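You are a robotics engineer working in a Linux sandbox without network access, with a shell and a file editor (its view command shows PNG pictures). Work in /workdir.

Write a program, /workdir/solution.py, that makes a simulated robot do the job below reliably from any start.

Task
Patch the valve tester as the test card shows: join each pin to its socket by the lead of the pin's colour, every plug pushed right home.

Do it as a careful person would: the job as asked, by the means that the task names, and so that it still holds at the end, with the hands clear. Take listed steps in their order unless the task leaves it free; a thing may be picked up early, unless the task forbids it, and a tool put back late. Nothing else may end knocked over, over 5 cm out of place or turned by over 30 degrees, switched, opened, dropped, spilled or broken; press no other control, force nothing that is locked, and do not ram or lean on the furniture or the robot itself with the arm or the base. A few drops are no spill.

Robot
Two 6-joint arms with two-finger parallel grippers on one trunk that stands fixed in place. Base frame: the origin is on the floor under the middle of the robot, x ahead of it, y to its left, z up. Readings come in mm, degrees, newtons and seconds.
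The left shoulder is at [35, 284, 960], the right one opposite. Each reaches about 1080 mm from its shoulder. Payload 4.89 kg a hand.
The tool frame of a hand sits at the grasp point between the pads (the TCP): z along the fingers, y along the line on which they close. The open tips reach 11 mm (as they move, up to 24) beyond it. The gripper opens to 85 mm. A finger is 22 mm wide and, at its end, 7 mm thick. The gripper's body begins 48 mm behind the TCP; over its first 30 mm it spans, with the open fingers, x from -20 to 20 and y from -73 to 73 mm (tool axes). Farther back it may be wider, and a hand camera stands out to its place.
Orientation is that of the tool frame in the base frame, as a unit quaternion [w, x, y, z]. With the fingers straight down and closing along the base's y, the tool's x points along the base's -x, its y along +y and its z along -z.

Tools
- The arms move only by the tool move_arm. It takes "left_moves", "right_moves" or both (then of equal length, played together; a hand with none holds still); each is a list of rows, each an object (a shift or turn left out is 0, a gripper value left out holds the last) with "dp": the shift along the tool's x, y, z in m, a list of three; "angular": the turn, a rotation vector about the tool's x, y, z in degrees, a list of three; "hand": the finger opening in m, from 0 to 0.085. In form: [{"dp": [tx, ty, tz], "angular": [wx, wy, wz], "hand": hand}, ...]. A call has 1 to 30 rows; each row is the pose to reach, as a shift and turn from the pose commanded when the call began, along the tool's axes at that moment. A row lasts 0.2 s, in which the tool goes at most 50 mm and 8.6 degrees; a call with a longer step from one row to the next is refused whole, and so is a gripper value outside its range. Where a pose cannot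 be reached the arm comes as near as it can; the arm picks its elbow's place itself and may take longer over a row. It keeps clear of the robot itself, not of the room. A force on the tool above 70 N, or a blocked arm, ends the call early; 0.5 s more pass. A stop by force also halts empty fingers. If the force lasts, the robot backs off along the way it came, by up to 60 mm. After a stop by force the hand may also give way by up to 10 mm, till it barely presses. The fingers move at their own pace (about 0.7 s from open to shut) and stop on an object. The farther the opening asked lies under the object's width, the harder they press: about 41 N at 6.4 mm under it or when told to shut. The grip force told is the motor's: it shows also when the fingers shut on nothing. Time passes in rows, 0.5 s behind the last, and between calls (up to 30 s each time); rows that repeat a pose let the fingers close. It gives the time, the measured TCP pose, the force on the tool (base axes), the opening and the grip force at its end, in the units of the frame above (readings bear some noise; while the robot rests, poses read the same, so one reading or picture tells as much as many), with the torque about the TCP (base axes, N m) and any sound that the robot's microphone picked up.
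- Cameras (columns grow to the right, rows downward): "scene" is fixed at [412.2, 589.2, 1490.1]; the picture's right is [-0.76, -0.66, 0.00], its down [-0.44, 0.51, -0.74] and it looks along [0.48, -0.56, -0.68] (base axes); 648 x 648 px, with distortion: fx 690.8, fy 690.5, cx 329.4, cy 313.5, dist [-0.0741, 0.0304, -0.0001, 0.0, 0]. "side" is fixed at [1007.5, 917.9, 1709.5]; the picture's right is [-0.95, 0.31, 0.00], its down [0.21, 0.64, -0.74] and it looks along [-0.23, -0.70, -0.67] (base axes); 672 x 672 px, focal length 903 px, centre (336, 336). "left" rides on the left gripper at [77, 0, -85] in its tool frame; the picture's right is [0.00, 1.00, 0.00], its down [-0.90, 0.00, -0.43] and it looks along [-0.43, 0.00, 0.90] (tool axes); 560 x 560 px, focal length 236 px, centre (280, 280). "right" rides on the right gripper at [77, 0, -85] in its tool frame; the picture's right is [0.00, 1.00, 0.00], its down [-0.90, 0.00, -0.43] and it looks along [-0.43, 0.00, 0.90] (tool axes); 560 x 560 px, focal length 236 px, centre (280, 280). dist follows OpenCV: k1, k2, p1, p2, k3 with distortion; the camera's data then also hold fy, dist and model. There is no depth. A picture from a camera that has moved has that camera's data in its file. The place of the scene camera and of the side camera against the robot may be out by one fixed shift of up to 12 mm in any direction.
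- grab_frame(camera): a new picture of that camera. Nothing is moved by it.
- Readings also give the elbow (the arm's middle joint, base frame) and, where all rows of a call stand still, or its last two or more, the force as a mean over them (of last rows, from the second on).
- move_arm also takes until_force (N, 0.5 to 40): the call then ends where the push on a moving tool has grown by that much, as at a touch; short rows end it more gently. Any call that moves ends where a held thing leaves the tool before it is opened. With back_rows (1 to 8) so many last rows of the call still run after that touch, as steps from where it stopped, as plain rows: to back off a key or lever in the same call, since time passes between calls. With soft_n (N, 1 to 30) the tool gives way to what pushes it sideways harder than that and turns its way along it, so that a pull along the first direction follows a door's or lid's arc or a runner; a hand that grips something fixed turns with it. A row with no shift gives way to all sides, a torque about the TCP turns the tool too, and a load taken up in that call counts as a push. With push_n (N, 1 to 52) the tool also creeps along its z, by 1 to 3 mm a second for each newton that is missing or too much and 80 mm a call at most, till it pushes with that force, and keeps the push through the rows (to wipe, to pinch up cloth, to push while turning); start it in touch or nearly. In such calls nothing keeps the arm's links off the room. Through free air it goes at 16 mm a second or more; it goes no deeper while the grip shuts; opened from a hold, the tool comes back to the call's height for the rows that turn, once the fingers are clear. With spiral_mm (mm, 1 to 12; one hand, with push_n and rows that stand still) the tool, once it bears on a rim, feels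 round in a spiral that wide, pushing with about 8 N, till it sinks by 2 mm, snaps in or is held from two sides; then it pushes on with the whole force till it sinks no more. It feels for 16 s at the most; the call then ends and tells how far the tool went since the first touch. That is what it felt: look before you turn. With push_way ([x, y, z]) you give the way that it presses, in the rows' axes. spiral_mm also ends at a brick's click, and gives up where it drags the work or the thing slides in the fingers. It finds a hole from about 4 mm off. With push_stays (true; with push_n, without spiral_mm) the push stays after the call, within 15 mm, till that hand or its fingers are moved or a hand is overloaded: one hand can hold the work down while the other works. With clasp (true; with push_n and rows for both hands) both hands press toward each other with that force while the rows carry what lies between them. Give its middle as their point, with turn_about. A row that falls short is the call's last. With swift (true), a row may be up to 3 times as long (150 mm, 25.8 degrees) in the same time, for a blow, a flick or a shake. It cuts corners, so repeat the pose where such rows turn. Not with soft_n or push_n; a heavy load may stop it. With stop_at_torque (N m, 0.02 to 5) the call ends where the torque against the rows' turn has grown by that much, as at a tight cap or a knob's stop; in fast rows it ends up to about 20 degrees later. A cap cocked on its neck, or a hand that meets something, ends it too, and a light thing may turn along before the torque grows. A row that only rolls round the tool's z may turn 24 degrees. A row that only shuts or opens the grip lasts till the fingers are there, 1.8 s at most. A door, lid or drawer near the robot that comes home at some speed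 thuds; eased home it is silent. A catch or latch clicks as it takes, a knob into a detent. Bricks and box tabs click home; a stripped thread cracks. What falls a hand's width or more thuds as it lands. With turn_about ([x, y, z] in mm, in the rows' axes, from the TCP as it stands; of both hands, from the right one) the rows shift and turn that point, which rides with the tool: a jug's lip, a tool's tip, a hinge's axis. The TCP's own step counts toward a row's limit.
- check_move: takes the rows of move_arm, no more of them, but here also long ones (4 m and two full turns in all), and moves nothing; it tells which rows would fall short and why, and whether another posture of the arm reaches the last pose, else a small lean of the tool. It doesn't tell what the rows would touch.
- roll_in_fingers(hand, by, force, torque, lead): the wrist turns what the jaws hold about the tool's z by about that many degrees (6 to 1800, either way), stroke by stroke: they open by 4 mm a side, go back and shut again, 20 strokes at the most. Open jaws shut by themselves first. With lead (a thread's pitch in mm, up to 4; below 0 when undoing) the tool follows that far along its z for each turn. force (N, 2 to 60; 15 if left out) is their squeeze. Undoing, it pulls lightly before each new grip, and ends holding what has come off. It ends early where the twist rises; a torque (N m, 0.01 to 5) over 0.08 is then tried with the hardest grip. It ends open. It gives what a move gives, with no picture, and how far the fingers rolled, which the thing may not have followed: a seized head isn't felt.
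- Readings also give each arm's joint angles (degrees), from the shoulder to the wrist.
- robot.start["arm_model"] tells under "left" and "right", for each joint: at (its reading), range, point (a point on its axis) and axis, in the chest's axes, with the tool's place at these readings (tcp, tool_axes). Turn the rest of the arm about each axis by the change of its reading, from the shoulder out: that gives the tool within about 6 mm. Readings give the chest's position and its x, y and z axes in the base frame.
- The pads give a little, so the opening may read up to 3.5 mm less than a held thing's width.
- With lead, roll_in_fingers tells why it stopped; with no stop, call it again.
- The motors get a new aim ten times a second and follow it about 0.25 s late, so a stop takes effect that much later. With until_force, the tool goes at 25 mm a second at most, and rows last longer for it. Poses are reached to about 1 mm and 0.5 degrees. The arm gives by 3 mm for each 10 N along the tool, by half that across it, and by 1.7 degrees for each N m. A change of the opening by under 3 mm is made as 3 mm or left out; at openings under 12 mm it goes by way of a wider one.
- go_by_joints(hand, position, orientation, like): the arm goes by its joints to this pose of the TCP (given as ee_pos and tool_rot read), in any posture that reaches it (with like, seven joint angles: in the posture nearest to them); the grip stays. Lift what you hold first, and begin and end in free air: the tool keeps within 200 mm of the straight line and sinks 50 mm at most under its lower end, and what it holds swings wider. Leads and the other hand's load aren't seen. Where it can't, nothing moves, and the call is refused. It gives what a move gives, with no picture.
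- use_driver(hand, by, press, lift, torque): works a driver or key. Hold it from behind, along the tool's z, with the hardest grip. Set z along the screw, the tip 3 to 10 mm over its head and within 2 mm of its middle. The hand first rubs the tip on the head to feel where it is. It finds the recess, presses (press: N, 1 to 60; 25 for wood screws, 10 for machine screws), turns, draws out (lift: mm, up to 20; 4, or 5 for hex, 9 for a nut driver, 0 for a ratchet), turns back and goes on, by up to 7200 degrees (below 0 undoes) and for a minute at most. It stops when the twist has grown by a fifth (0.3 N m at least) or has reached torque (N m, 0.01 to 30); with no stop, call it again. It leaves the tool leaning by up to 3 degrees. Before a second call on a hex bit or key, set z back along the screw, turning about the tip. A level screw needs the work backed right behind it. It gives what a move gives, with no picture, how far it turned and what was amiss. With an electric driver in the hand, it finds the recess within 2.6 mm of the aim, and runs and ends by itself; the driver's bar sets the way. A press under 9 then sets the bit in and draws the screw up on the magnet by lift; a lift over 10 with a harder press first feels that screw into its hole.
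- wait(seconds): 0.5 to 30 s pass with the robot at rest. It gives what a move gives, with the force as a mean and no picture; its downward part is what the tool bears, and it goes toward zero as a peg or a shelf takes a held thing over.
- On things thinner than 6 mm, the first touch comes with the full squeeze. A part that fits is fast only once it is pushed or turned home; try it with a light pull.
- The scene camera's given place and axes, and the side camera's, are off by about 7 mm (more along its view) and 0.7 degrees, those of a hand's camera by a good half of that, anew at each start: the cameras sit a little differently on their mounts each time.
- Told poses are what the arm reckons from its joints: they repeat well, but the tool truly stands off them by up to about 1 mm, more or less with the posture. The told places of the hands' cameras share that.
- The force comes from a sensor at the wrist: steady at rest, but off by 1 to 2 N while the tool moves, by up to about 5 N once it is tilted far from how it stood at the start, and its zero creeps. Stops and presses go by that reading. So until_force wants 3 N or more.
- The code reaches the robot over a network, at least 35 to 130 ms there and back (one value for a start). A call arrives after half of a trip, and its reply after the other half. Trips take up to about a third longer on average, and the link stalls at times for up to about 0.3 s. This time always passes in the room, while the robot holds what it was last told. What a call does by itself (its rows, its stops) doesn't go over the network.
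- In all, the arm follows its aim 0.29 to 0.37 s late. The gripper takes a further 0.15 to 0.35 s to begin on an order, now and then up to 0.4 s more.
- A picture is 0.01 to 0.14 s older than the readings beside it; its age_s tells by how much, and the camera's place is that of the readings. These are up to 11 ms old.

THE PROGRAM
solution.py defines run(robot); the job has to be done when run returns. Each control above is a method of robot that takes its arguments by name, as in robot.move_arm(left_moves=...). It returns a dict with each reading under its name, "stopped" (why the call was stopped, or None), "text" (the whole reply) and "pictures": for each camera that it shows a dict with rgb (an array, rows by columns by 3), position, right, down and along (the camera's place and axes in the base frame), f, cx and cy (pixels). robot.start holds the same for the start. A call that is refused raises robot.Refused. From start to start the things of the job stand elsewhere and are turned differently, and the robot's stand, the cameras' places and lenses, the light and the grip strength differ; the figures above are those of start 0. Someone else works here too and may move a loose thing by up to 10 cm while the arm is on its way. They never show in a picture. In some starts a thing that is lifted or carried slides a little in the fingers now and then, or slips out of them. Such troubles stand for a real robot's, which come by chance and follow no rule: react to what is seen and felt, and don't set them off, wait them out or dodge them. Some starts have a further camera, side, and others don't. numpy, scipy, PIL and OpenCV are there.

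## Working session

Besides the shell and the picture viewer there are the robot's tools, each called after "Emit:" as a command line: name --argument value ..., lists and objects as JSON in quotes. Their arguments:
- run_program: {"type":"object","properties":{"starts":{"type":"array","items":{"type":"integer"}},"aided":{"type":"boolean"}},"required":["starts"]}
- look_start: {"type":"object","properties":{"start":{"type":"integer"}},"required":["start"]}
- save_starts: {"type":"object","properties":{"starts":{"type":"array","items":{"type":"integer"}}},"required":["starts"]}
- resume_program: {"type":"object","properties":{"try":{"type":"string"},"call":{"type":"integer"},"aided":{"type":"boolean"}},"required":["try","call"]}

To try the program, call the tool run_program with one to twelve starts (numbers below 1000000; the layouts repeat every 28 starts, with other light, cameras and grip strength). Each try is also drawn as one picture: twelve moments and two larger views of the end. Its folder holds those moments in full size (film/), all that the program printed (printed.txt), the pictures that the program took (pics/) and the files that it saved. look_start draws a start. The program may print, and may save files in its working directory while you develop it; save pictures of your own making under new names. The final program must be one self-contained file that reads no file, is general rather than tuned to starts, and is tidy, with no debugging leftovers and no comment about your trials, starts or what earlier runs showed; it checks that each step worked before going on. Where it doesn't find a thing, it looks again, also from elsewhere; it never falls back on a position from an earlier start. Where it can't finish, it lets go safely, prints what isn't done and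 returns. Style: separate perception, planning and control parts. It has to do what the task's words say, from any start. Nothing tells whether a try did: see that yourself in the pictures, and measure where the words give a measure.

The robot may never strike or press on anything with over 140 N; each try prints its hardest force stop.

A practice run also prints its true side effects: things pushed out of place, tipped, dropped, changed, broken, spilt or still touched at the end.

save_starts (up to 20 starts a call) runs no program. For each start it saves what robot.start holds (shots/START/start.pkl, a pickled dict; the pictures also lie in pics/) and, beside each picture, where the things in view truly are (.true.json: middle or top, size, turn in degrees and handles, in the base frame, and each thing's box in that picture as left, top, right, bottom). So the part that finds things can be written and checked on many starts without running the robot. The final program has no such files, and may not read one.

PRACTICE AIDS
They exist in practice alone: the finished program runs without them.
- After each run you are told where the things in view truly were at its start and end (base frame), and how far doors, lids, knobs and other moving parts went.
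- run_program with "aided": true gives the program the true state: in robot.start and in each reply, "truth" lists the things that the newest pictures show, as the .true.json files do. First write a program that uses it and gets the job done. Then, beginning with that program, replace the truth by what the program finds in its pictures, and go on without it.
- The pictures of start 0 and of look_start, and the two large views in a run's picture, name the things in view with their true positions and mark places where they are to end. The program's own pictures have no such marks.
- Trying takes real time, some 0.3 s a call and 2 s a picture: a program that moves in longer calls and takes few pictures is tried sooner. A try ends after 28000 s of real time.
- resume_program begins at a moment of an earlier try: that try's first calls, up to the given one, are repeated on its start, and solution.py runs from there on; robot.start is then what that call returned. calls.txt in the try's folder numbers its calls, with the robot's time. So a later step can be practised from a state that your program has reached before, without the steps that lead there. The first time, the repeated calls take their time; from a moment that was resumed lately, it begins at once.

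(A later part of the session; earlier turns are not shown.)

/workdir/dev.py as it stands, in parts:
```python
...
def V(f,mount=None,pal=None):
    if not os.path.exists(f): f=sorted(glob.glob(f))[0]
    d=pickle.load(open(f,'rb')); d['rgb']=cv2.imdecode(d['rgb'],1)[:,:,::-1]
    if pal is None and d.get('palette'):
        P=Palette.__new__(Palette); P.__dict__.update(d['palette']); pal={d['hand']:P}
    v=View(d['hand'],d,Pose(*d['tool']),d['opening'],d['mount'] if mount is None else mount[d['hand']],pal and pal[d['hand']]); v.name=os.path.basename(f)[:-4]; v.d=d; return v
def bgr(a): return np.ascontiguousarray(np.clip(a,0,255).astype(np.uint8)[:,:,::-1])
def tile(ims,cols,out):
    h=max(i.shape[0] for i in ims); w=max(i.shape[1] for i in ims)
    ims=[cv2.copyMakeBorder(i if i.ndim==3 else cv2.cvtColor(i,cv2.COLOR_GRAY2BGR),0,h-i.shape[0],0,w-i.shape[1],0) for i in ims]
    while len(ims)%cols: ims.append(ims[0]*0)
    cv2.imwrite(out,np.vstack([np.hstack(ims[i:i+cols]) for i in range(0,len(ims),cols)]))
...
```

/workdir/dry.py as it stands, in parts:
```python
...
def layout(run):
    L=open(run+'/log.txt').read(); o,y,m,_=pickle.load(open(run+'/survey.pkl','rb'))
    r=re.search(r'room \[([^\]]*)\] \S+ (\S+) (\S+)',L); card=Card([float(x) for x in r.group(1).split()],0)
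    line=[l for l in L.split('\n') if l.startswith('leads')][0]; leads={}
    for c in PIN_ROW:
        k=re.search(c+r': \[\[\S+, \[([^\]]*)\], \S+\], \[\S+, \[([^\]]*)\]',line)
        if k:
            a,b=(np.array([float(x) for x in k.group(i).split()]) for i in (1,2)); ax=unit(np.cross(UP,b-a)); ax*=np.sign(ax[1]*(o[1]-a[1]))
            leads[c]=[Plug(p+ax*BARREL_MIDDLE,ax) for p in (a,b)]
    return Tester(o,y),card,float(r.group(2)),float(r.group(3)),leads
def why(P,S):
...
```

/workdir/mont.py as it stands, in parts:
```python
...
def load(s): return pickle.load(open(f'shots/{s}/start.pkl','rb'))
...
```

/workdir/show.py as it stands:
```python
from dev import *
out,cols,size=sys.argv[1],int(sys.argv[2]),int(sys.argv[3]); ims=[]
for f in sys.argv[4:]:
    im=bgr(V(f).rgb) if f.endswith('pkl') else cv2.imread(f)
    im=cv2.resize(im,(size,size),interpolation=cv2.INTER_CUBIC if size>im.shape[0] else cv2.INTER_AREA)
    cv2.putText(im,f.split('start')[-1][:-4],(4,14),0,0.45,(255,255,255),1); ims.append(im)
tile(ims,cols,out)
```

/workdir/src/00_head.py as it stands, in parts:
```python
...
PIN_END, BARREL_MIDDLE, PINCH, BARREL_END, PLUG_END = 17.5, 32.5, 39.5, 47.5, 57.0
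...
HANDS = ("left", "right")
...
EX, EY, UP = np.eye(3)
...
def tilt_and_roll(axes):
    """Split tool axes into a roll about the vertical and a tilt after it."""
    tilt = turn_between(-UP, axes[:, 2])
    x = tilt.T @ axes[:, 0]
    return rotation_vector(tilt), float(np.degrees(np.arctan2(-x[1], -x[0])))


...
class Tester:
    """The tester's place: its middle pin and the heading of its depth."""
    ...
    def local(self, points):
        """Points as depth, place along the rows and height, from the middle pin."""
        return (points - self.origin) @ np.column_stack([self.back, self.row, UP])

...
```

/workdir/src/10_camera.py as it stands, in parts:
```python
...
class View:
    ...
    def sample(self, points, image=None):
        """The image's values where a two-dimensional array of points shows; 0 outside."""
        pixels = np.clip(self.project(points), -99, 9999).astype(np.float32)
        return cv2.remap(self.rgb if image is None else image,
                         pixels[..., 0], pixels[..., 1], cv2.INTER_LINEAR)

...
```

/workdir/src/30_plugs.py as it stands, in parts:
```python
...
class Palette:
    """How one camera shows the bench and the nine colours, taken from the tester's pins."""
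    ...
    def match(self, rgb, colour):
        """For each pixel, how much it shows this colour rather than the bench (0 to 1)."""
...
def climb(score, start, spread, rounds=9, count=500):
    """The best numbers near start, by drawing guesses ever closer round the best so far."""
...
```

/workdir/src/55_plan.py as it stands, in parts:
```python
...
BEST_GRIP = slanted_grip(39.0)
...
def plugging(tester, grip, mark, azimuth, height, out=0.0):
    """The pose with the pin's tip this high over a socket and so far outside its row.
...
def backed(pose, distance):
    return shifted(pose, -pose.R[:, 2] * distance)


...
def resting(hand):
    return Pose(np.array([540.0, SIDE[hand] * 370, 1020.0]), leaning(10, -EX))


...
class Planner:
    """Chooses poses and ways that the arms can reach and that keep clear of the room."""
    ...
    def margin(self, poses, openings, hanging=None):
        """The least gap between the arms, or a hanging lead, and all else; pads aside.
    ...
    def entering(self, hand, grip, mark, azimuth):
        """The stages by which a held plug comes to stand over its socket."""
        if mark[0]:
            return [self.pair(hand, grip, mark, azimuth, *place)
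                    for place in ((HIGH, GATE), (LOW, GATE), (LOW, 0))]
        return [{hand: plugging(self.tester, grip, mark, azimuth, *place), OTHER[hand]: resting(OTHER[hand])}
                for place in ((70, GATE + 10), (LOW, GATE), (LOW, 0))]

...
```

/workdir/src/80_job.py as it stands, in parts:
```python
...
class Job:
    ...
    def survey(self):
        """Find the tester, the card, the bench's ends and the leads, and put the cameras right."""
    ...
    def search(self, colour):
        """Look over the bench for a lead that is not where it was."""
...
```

View /workdir/v/a.png

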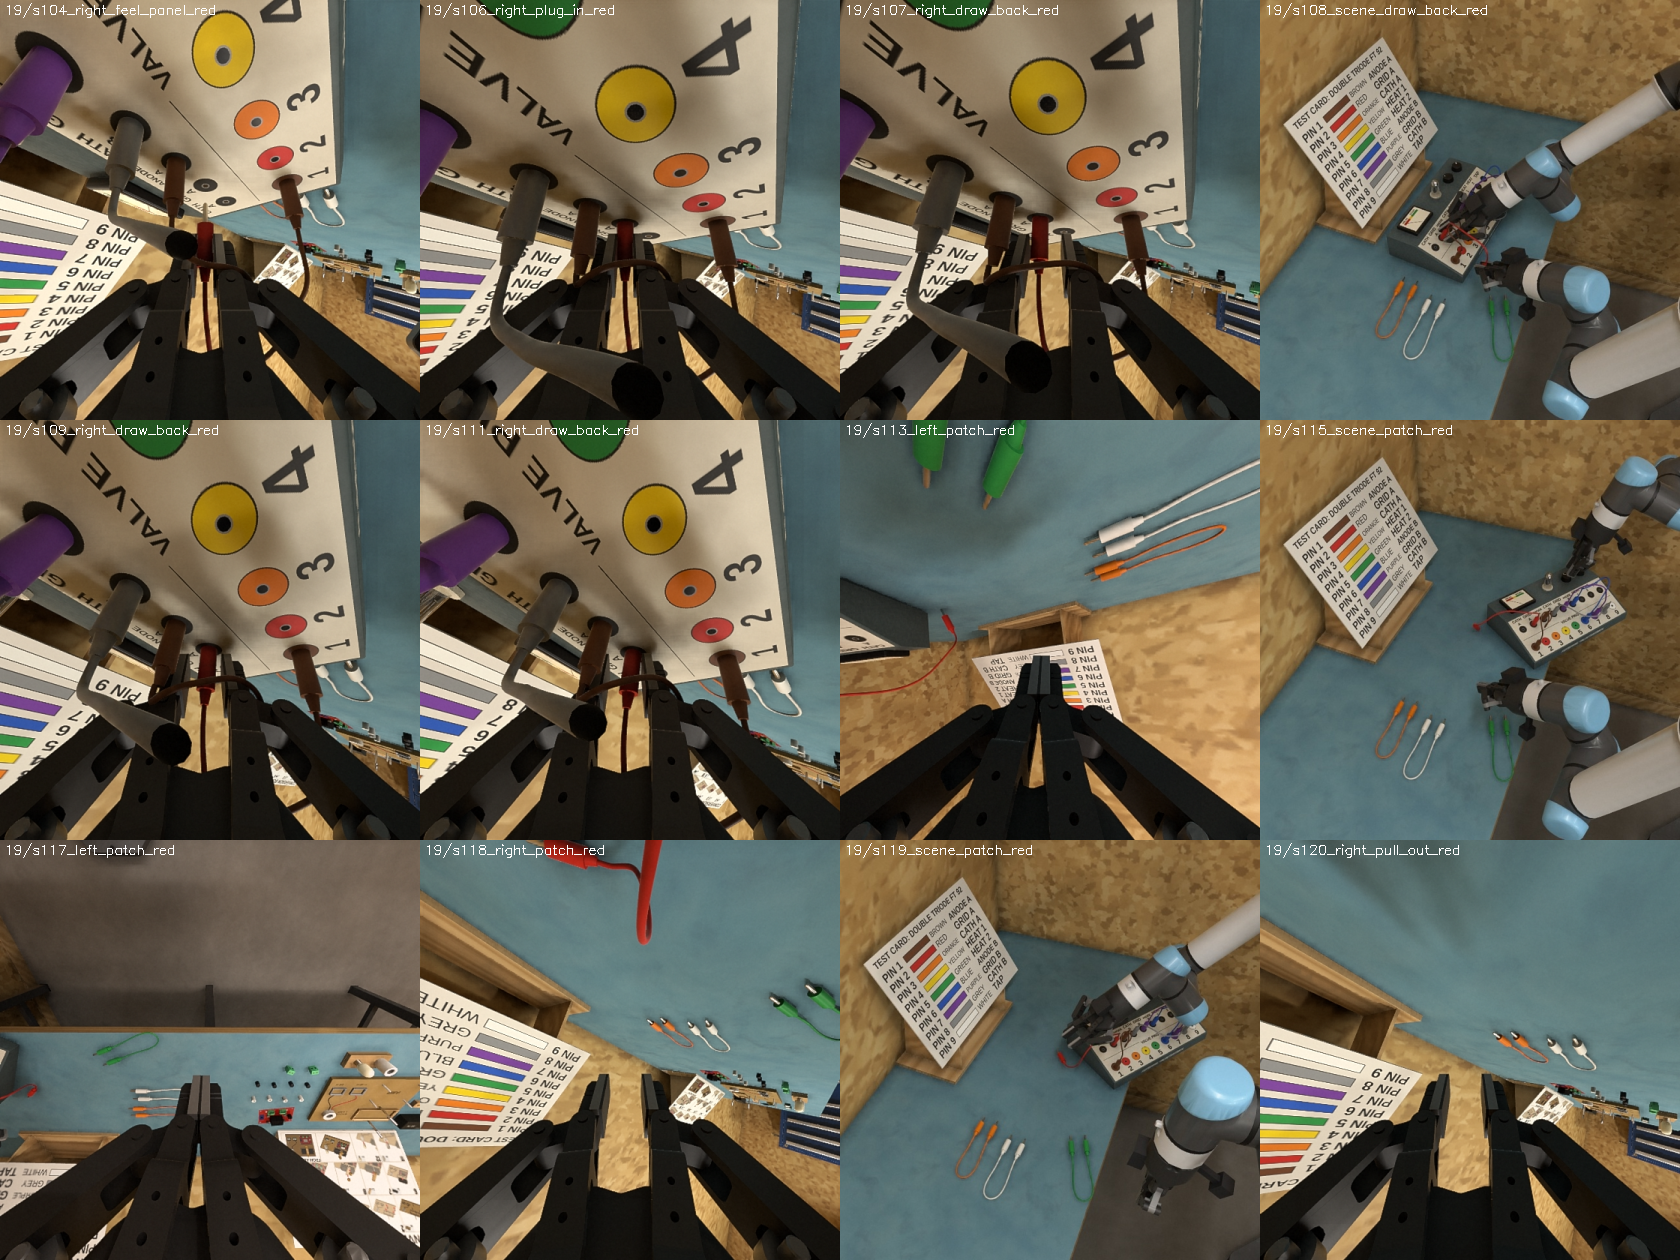

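```bash
cd /workdir && sed -i "s/^for f in sys.argv\[4:\]:/for f in [f for f in sys.argv[4:] if '_touch' not in f]:/" show.py && cat > t28.py <<'E'
from dry import *
def expl(P,poses,op=23.):
    S={'pose':{**{h:resting(h) for h in HANDS},**poses},'open':{h:op for h in HANDS}}
    return '%d %s'%(P.margin(poses,S['open']),why(P,S))
if __name__=='__main__':
  for run,hand,mark,azs in (('runs/015_start19','left',(1,1),(35,55,75,90)),('runs/015_start19','left',(1,5),(55,75)),('runs/015_start19','right',(1,5),(-55,-75)),('runs/015_start2','left',(0,8),(-15,0,15,35,55))):
    start=int(run.split('start')[1]); st=pickle.load(open(f'shots/{start%28}/start.pkl','rb'))
    P=Planner(st); P.tester,P.card,P.front,P.wall,leads=layout(run)
    print(run,hand,mark,P.tester.origin,P.tester.yaw,P.card.origin)
    for az in azs:
        home=plugging(P.tester,BEST_GRIP,mark,az,-PIN_END)
        print('  ',az,[expl(P,s) for s in [{hand:home},{hand:backed(home,140)}]+P.entering(hand,BEST_GRIP,mark,az)])
E
python t28.py; grep room runs/015_start*/log.txt; python show.py v/a.png 4 420 runs/015_start2/s1{59,60,61,62,63,64,66,68}_*
```

```text
runs/015_start19 left (1, 1) [828.1 -69.6 782.8] -6.321650294069626 [921.9 -76.7 864.6]
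   35 ['19 left ball 7 at [884.  44. 832.]', '128 right ball 21 at [ 377. -475. 1241.]', '67 arms', '4 left ball 7 at [910.  41. 878.]', '37 left ball 7 at [873.  45. 864.]']
   55 ['19 left ball 7 at [889.  42. 834.]', '110 right ball 21 at [ 377. -475. 1241.]', '80 arms', '1 left ball 7 at [915.  39. 879.]', '32 left ball 7 at [878.  43. 866.]']
   75 ['6 left ball 9 at [894.  74. 877.]', '89 left ball 7 at [844. 129. 930.]', '98 arms', '-1 left ball 7 at [919.  35. 881.]', '28 left ball 7 at [882.  39. 867.]']
   90 ['0 left ball 9 at [904.  65. 881.]', '72 left ball 7 at [868. 125. 939.]', '111 left ball 7 at [ 871.   36. 1022.]', '-2 left ball 7 at [921.  31. 882.]', '25 left ball 9 at [893.  66. 913.]']
runs/015_start19 left (1, 5) [828.1 -69.6 782.8] -6.321650294069626 [921.9 -76.7 864.6]
   55 ['19 left ball 7 at [874. -93. 834.]', '123 right ball 21 at [ 377. -475. 1241.]', '80 arms', '14 left ball 7 at [900. -96. 879.]', '47 left ball 7 at [863. -92. 866.]']
   75 ['19 left ball 7 at [878. -98. 836.]', '101 left ball 7 at [829.  -7. 930.]', '98 arms', '11 left ball 7 at [ 904. -100.  881.]', '43 left ball 7 at [867. -96. 867.]']
runs/015_start19 right (1, 5) [828.1 -69.6 782.8] -6.321650294069626 [921.9 -76.7 864.6]
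   -55 ['19 right ball 4 at [ 871. -124.  834.]', '128 right ball 4 at [ 779. -186.  919.]', '80 arms', '17 right ball 4 at [ 897. -127.  879.]', '50 right ball 4 at [ 859. -123.  866.]']
   -75 ['19 right ball 4 at [ 876. -121.  836.]', '119 right ball 4 at [ 808. -199.  930.]', '98 arms', '13 right ball 4 at [ 902. -124.  881.]', '45 right ball 4 at [ 864. -120.  867.]']
runs/015_start2 left (0, 8) [ 798.6 -131.7  782.6] 9.258527505217684 [1019.8 -117.7  847.5]
   -15 ['-999 left unreach', '-14 arms', '-71 arms', '-999 left unreach', '-999 left unreach']
   0 ['-999 left unreach', '97 arms', '-31 arms', '-6 arms', '-17 left strain [ 45.  91.   7. 142. 134.  36.]']
   15 ['19 left ball 4 at [ 801. -282.  808.]', '100 arms', '1 arms', '24 arms', '31 arms']
   35 ['19 left ball 7 at [ 809. -250.  813.]', '111 arms', '38 arms', '51 left ball 14 at [ 642. -219.  815.]', '53 left ball 7 at [ 798. -252.  845.]']
   55 ['19 left ball 7 at [ 815. -251.  815.]', '128 left ball 7 at [ 720. -194.  900.]', '77 arms', '53 left ball 7 at [ 766. -259.  833.]', '53 left ball 7 at [ 803. -253.  847.]']
runs/015_start11/log.txt:room [1049.3 -118.   840.6] 0.33 652.00 -640.00
runs/015_start12/log.txt:room [1035.8   -5.   846.6] 0.39 652.00 -592.00
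runs/015_start19/log.txt:room [921.9 -76.7 864.6] 0.20 652.00 -644.00
runs/015_start2/log.txt:room [1019.8 -117.7  847.5] 0.37 652.00 -692.00
runs/015_start4/log.txt:room [978.6   5.9 848.4] 0.28 604.00 -592.00
runs/015_start5/log.txt:room [ 986.4 -139.8  847.2] 0.43 600.00 -744.00
runs/015_start6/log.txt:room [1007.   -47.3  838.1] 0.34 600.00 -644.00
runs/015_start8/log.txt:room [ 956.2 -180.3  845.8] 0.45 604.00 -692.00
```

View /workdir/v/a.png

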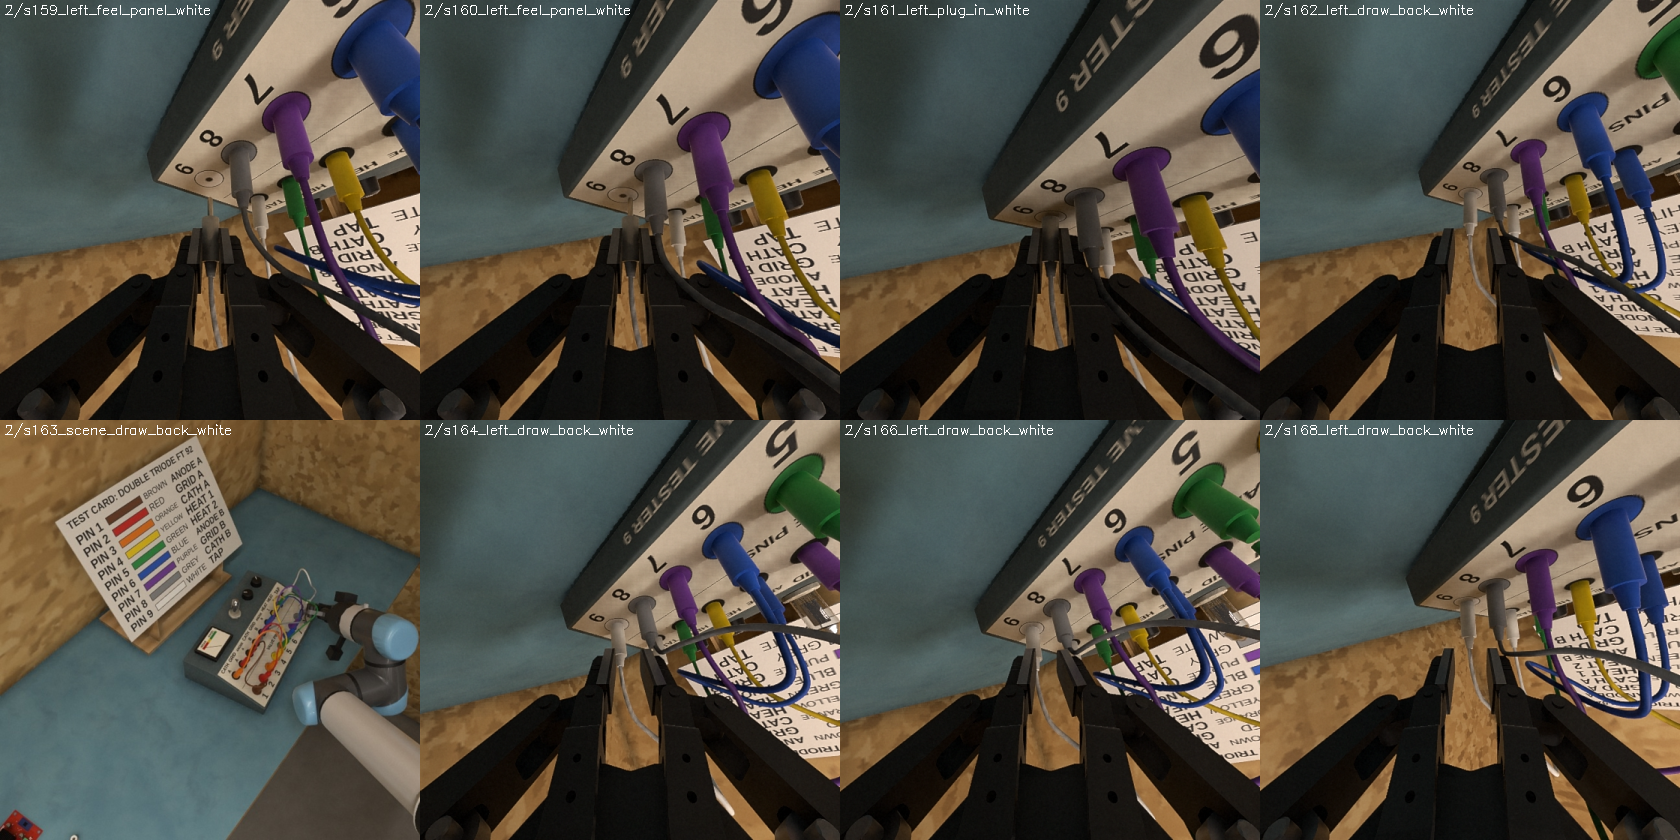

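```bash
cd /workdir && cat > t29.py <<'E'
from dev import *
def card_views(run):
    o,y,m,pal=pickle.load(open(run+'/survey.pkl','rb')); T=Tester(o,y); pals={}
    for h in pal: p=Palette.__new__(Palette); p.__dict__.update(pal[h]); pals[h]=p
    vs=[V(f,m,pals) for f in sorted(glob.glob(run+'/s0[012]*_survey*.pkl'))]
    return T,[v for v in vs if abs(np.linalg.norm(tilt_and_roll(v.tool.R)[0])-70)<2]
if __name__=='__main__':
    ims=[]
    for s in (19,2,12,4):
        T,vs=card_views(f'runs/015_start{s}')
        for v in vs: ims+=[cv2.resize(bgr(v.rgb),(420,420)),cv2.resize((v.match('white')*255).astype(np.uint8),(420,420))]
    tile(ims,4,'v/a.png')
E
python t29.py
```

```text
(no output)
```

View /workdir/v/a.png

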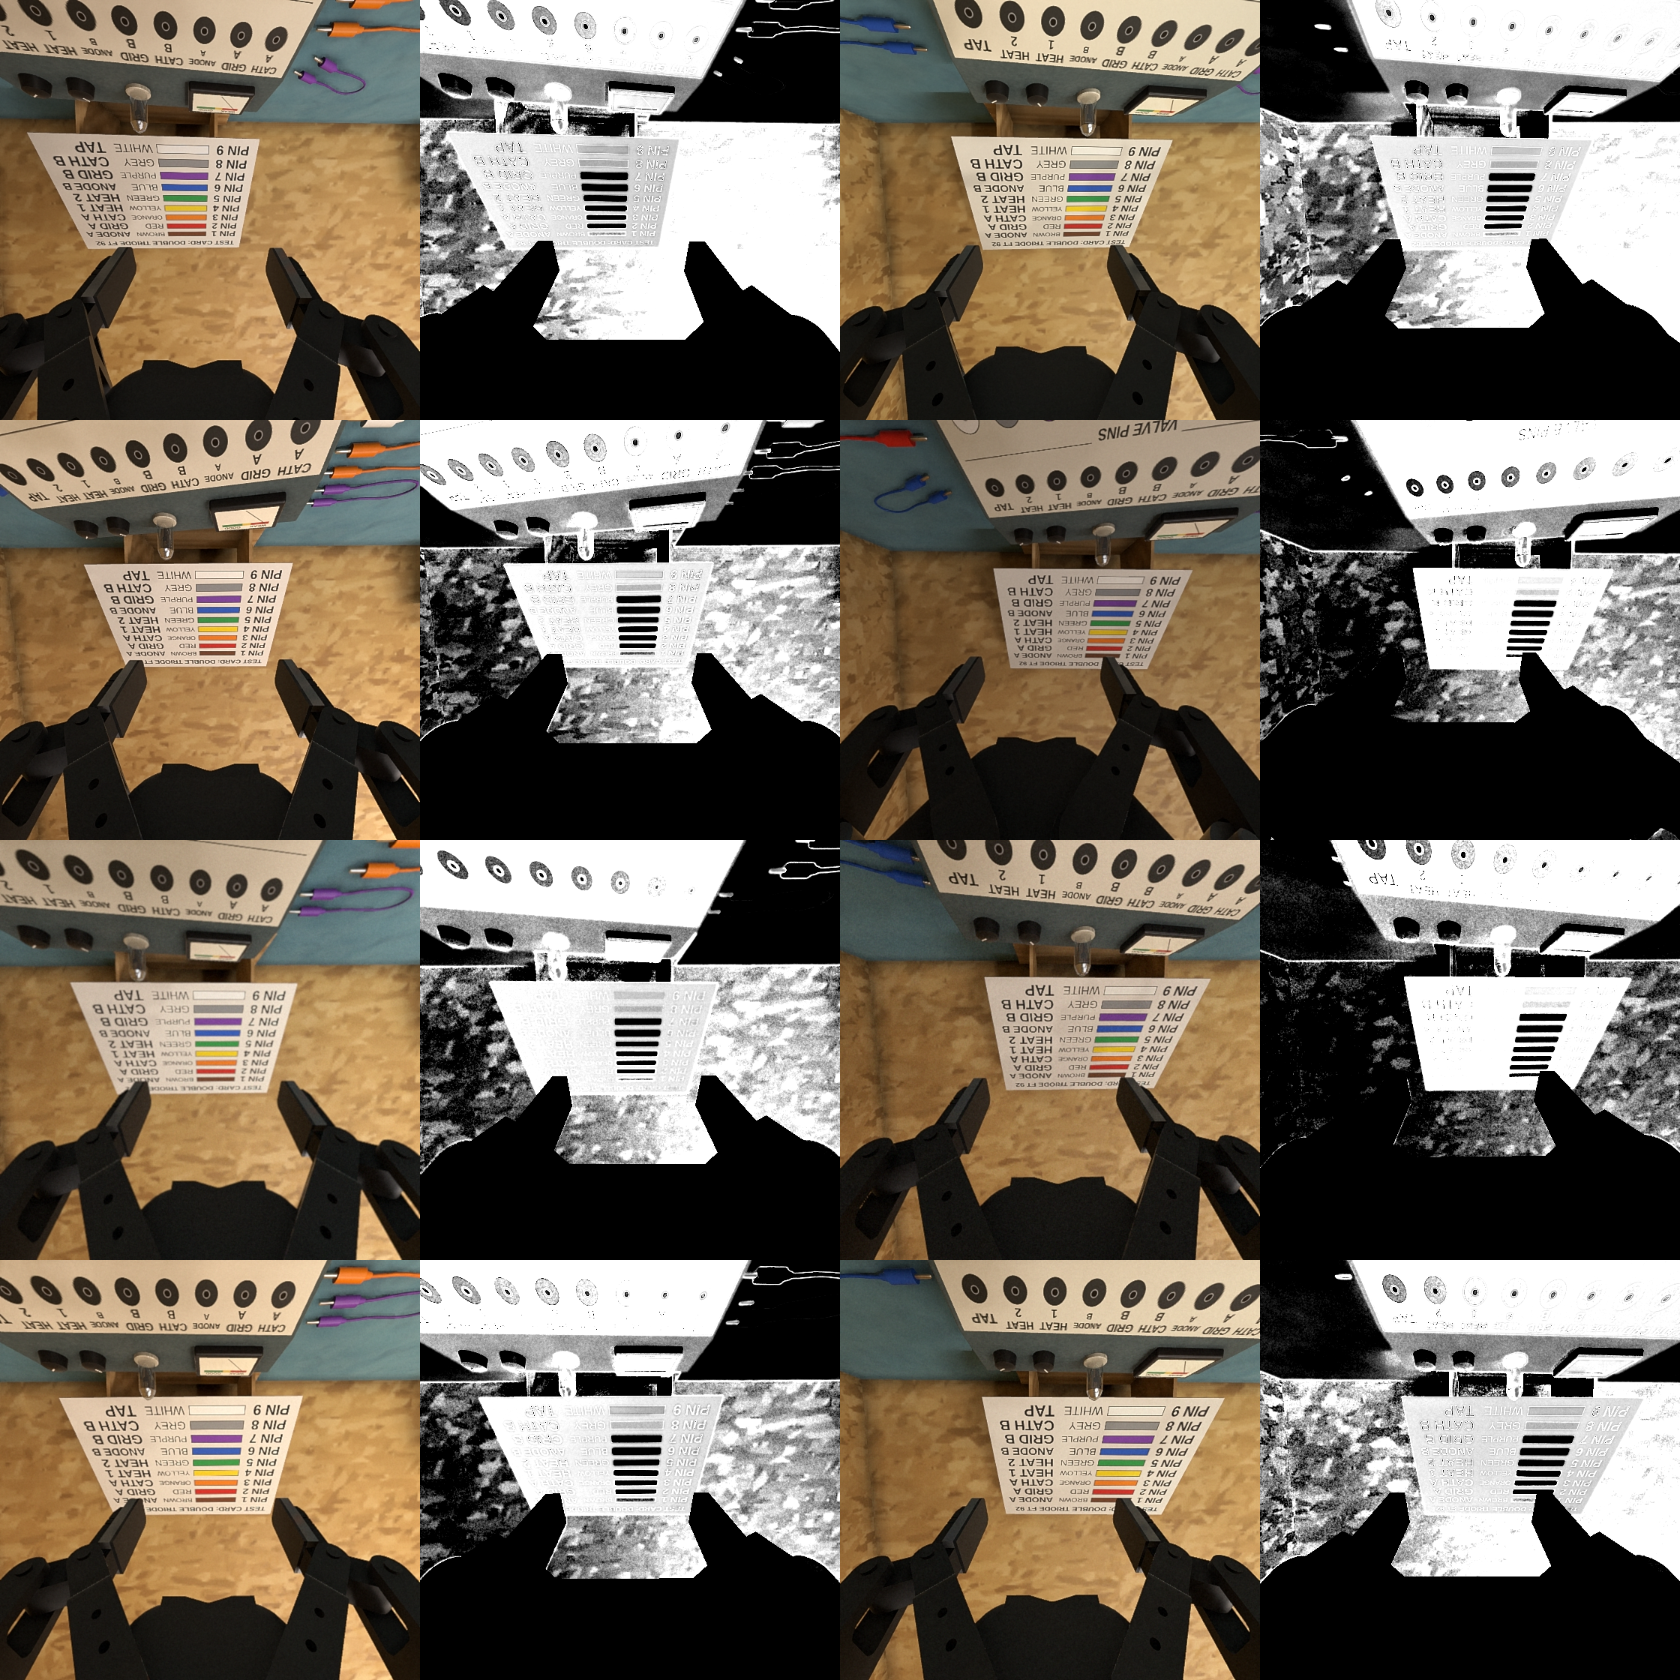

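```bash
cd /workdir && cat > t30.py <<'E'
from t29 import *
shares=np.linspace(0.06,0.94,16)
def pts(x,flat):
    yaw,lean=np.radians(x[:,3:4]),np.radians(x[:,4:5])
    row=np.hstack([np.sin(yaw),-np.cos(yaw),0*yaw]); rise=np.cross(UP,row)*np.sin(lean)+UP*np.cos(lean)
    return x[:,None,:3]+row[:,None]*flat[...,:1]+rise[:,None]*flat[...,1:]
def score(x,vs,margins):
    o=np.ones_like(shares); E=np.vstack([np.column_stack(e) for e in ((shares-.5,0*o,0*o,o),(shares-.5,o,0*o,-o),(-o/2,shares,o,0*o),(o/2,shares,-o,0*o))]); t=0
    for v in vs:
        for m in margins:
            a,b=(v.sample(pts(x,E[None,:,:2]*x[:,None,5:7]+w*m*E[None,:,2:]),v.pale) for w in (1,-1))
            t=t+np.clip(a-b,-.5,.5).mean(1)
    return t/len(vs)/len(margins)
ims=[]
for s in (2,5,6,8,11,12):
    run=f'runs/015_start{s}'; T,vs=card_views(run)
    for v in vs: v.pale=np.log(v.rgb[...,2]+10)
    c=[float(q) for q in re.search(r'room \[([^\]]*)\]',open(run+'/log.txt').read()).group(1).split()]
    x,f=climb(lambda x:score(x,vs,(3,6)),[*c,0,30,380,285],(15,8,8,3,3,20,15),rounds=14)
    x,f=climb(lambda x:score(x,vs,(1,2)),x,(5,3,3,1,1,6,5),rounds=14)
    print(s,x,round(f,2),'rel',T.local(x[:3]),round(T.yaw,1))
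    if s in (2,6):
        g=np.stack(np.meshgrid(np.arange(-200,200,.5),np.arange(300,-10,-.5)),-1)
        im=bgr(vs[0].sample(pts(x[None],g.reshape(1,-1,2)).reshape(*g.shape[:2],3)))
        for u in range(-200,200,50): cv2.line(im,((u+200)*2,0),((u+200)*2,12),(0,0,255)); cv2.putText(im,str(u),((u+200)*2,24),0,.4,(0,0,255))
        for w in range(0,300,50): cv2.line(im,(0,(300-w)*2),(12,(300-w)*2),(0,0,255)); cv2.putText(im,str(w),(0,(300-w)*2-3),0,.4,(0,0,255))
        ims.append(im)
tile(ims,2,'v/a.png')
E
python t30.py
```

```text
2 [1046.1 -105.5  842.5   -0.2   29.7  418.5  298. ] 0.44 rel [248.5  13.9  59.9] 9.3
5 [1011.9 -125.9  841.9   -0.8   30.3  421.5  300.5] 0.42 rel [234.2 -60.6  58.9] -2.1
6 [999.3 -24.7 842.5  -2.1  29.9 418.  297.4] 0.42 rel [208.4 -46.5  60.4] 0.4
8 [ 982.3 -181.5  840.9   -7.3   30.   423.5  301.9] 0.44 rel [235.1  79.4  58.5] 2.7
11 [1048.8 -133.1  843.     1.8   30.1  336.1  298. ] 0.41 rel [243.   73.6  60.5] -0.7
12 [1061.9    9.   840.7   -1.7   30.   424.1  303.2] 0.41 rel [222.5 -51.9  58.5] -7.3
```

View /workdir/v/a.png

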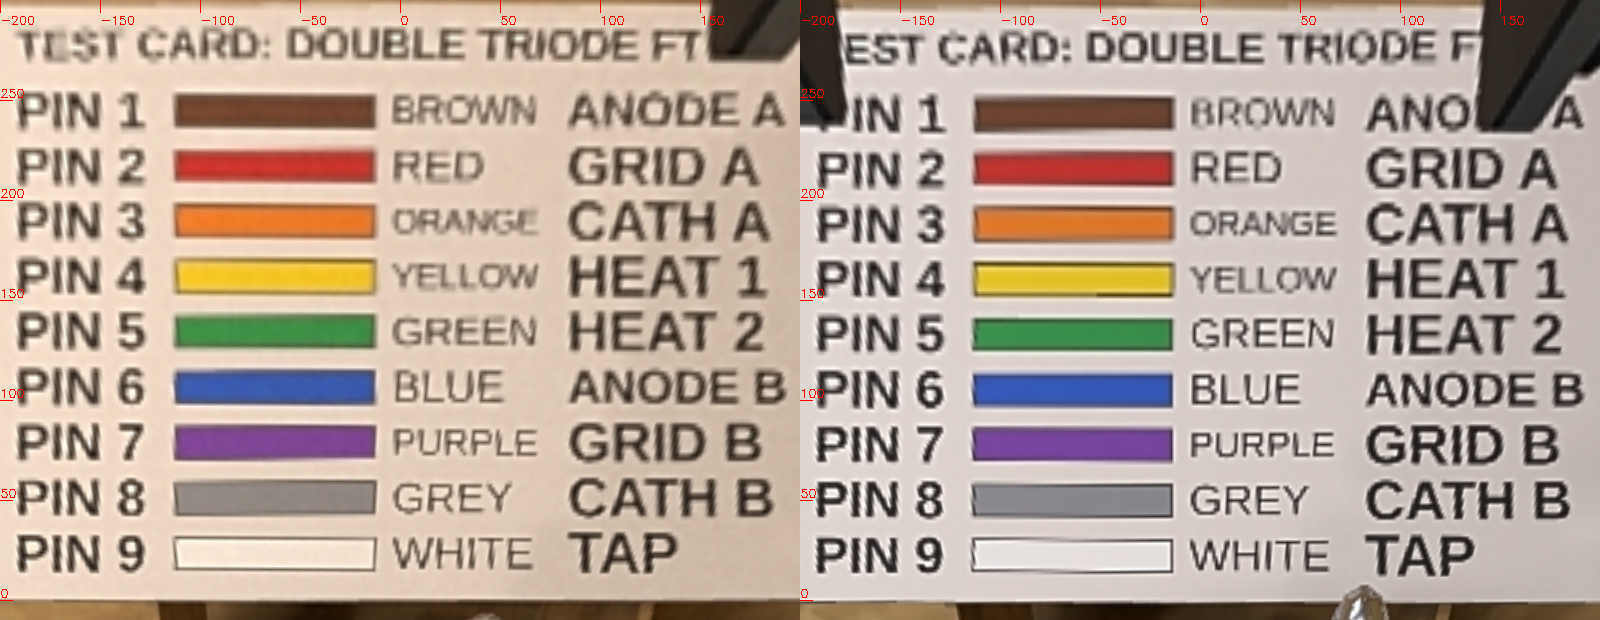

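```bash
cd /workdir && cat > t31.py <<'E'
from t29 import *
def all_views(run):
    o,y,m,pal=pickle.load(open(run+'/survey.pkl','rb')); T=Tester(o,y); pals={}
    for h in pal: p=Palette.__new__(Palette); p.__dict__.update(pal[h]); pals[h]=p
    return T,[V(f,m,pals) for f in sorted(glob.glob(run+'/s0[012]*_survey*.pkl')+glob.glob(run+'/s0[012]*_views_from*.pkl'))]
if __name__=='__main__':
    T,vs=all_views('runs/015_start12'); ims=[]
    g=np.stack(np.meshgrid(np.arange(-165,165,.25),np.arange(100,58,-.25)),-1)
    for v in vs[:9]:
        im=bgr(v.sample(T.origin+g[...,:1]*T.row+g[...,1:]*T.uphill)); cv2.putText(im,v.name,(0,12),0,.4,(0,0,255))
        for w in range(60,100,10): cv2.line(im,(0,(100-w)*4),(12,(100-w)*4),(0,0,255)); cv2.putText(im,str(w),(14,(100-w)*4),0,.3,(0,0,255))
        ims.append(im)
    tile(ims[1:8],1,'v/a.png')
E
python t31.py
```

```text
(no output)
```

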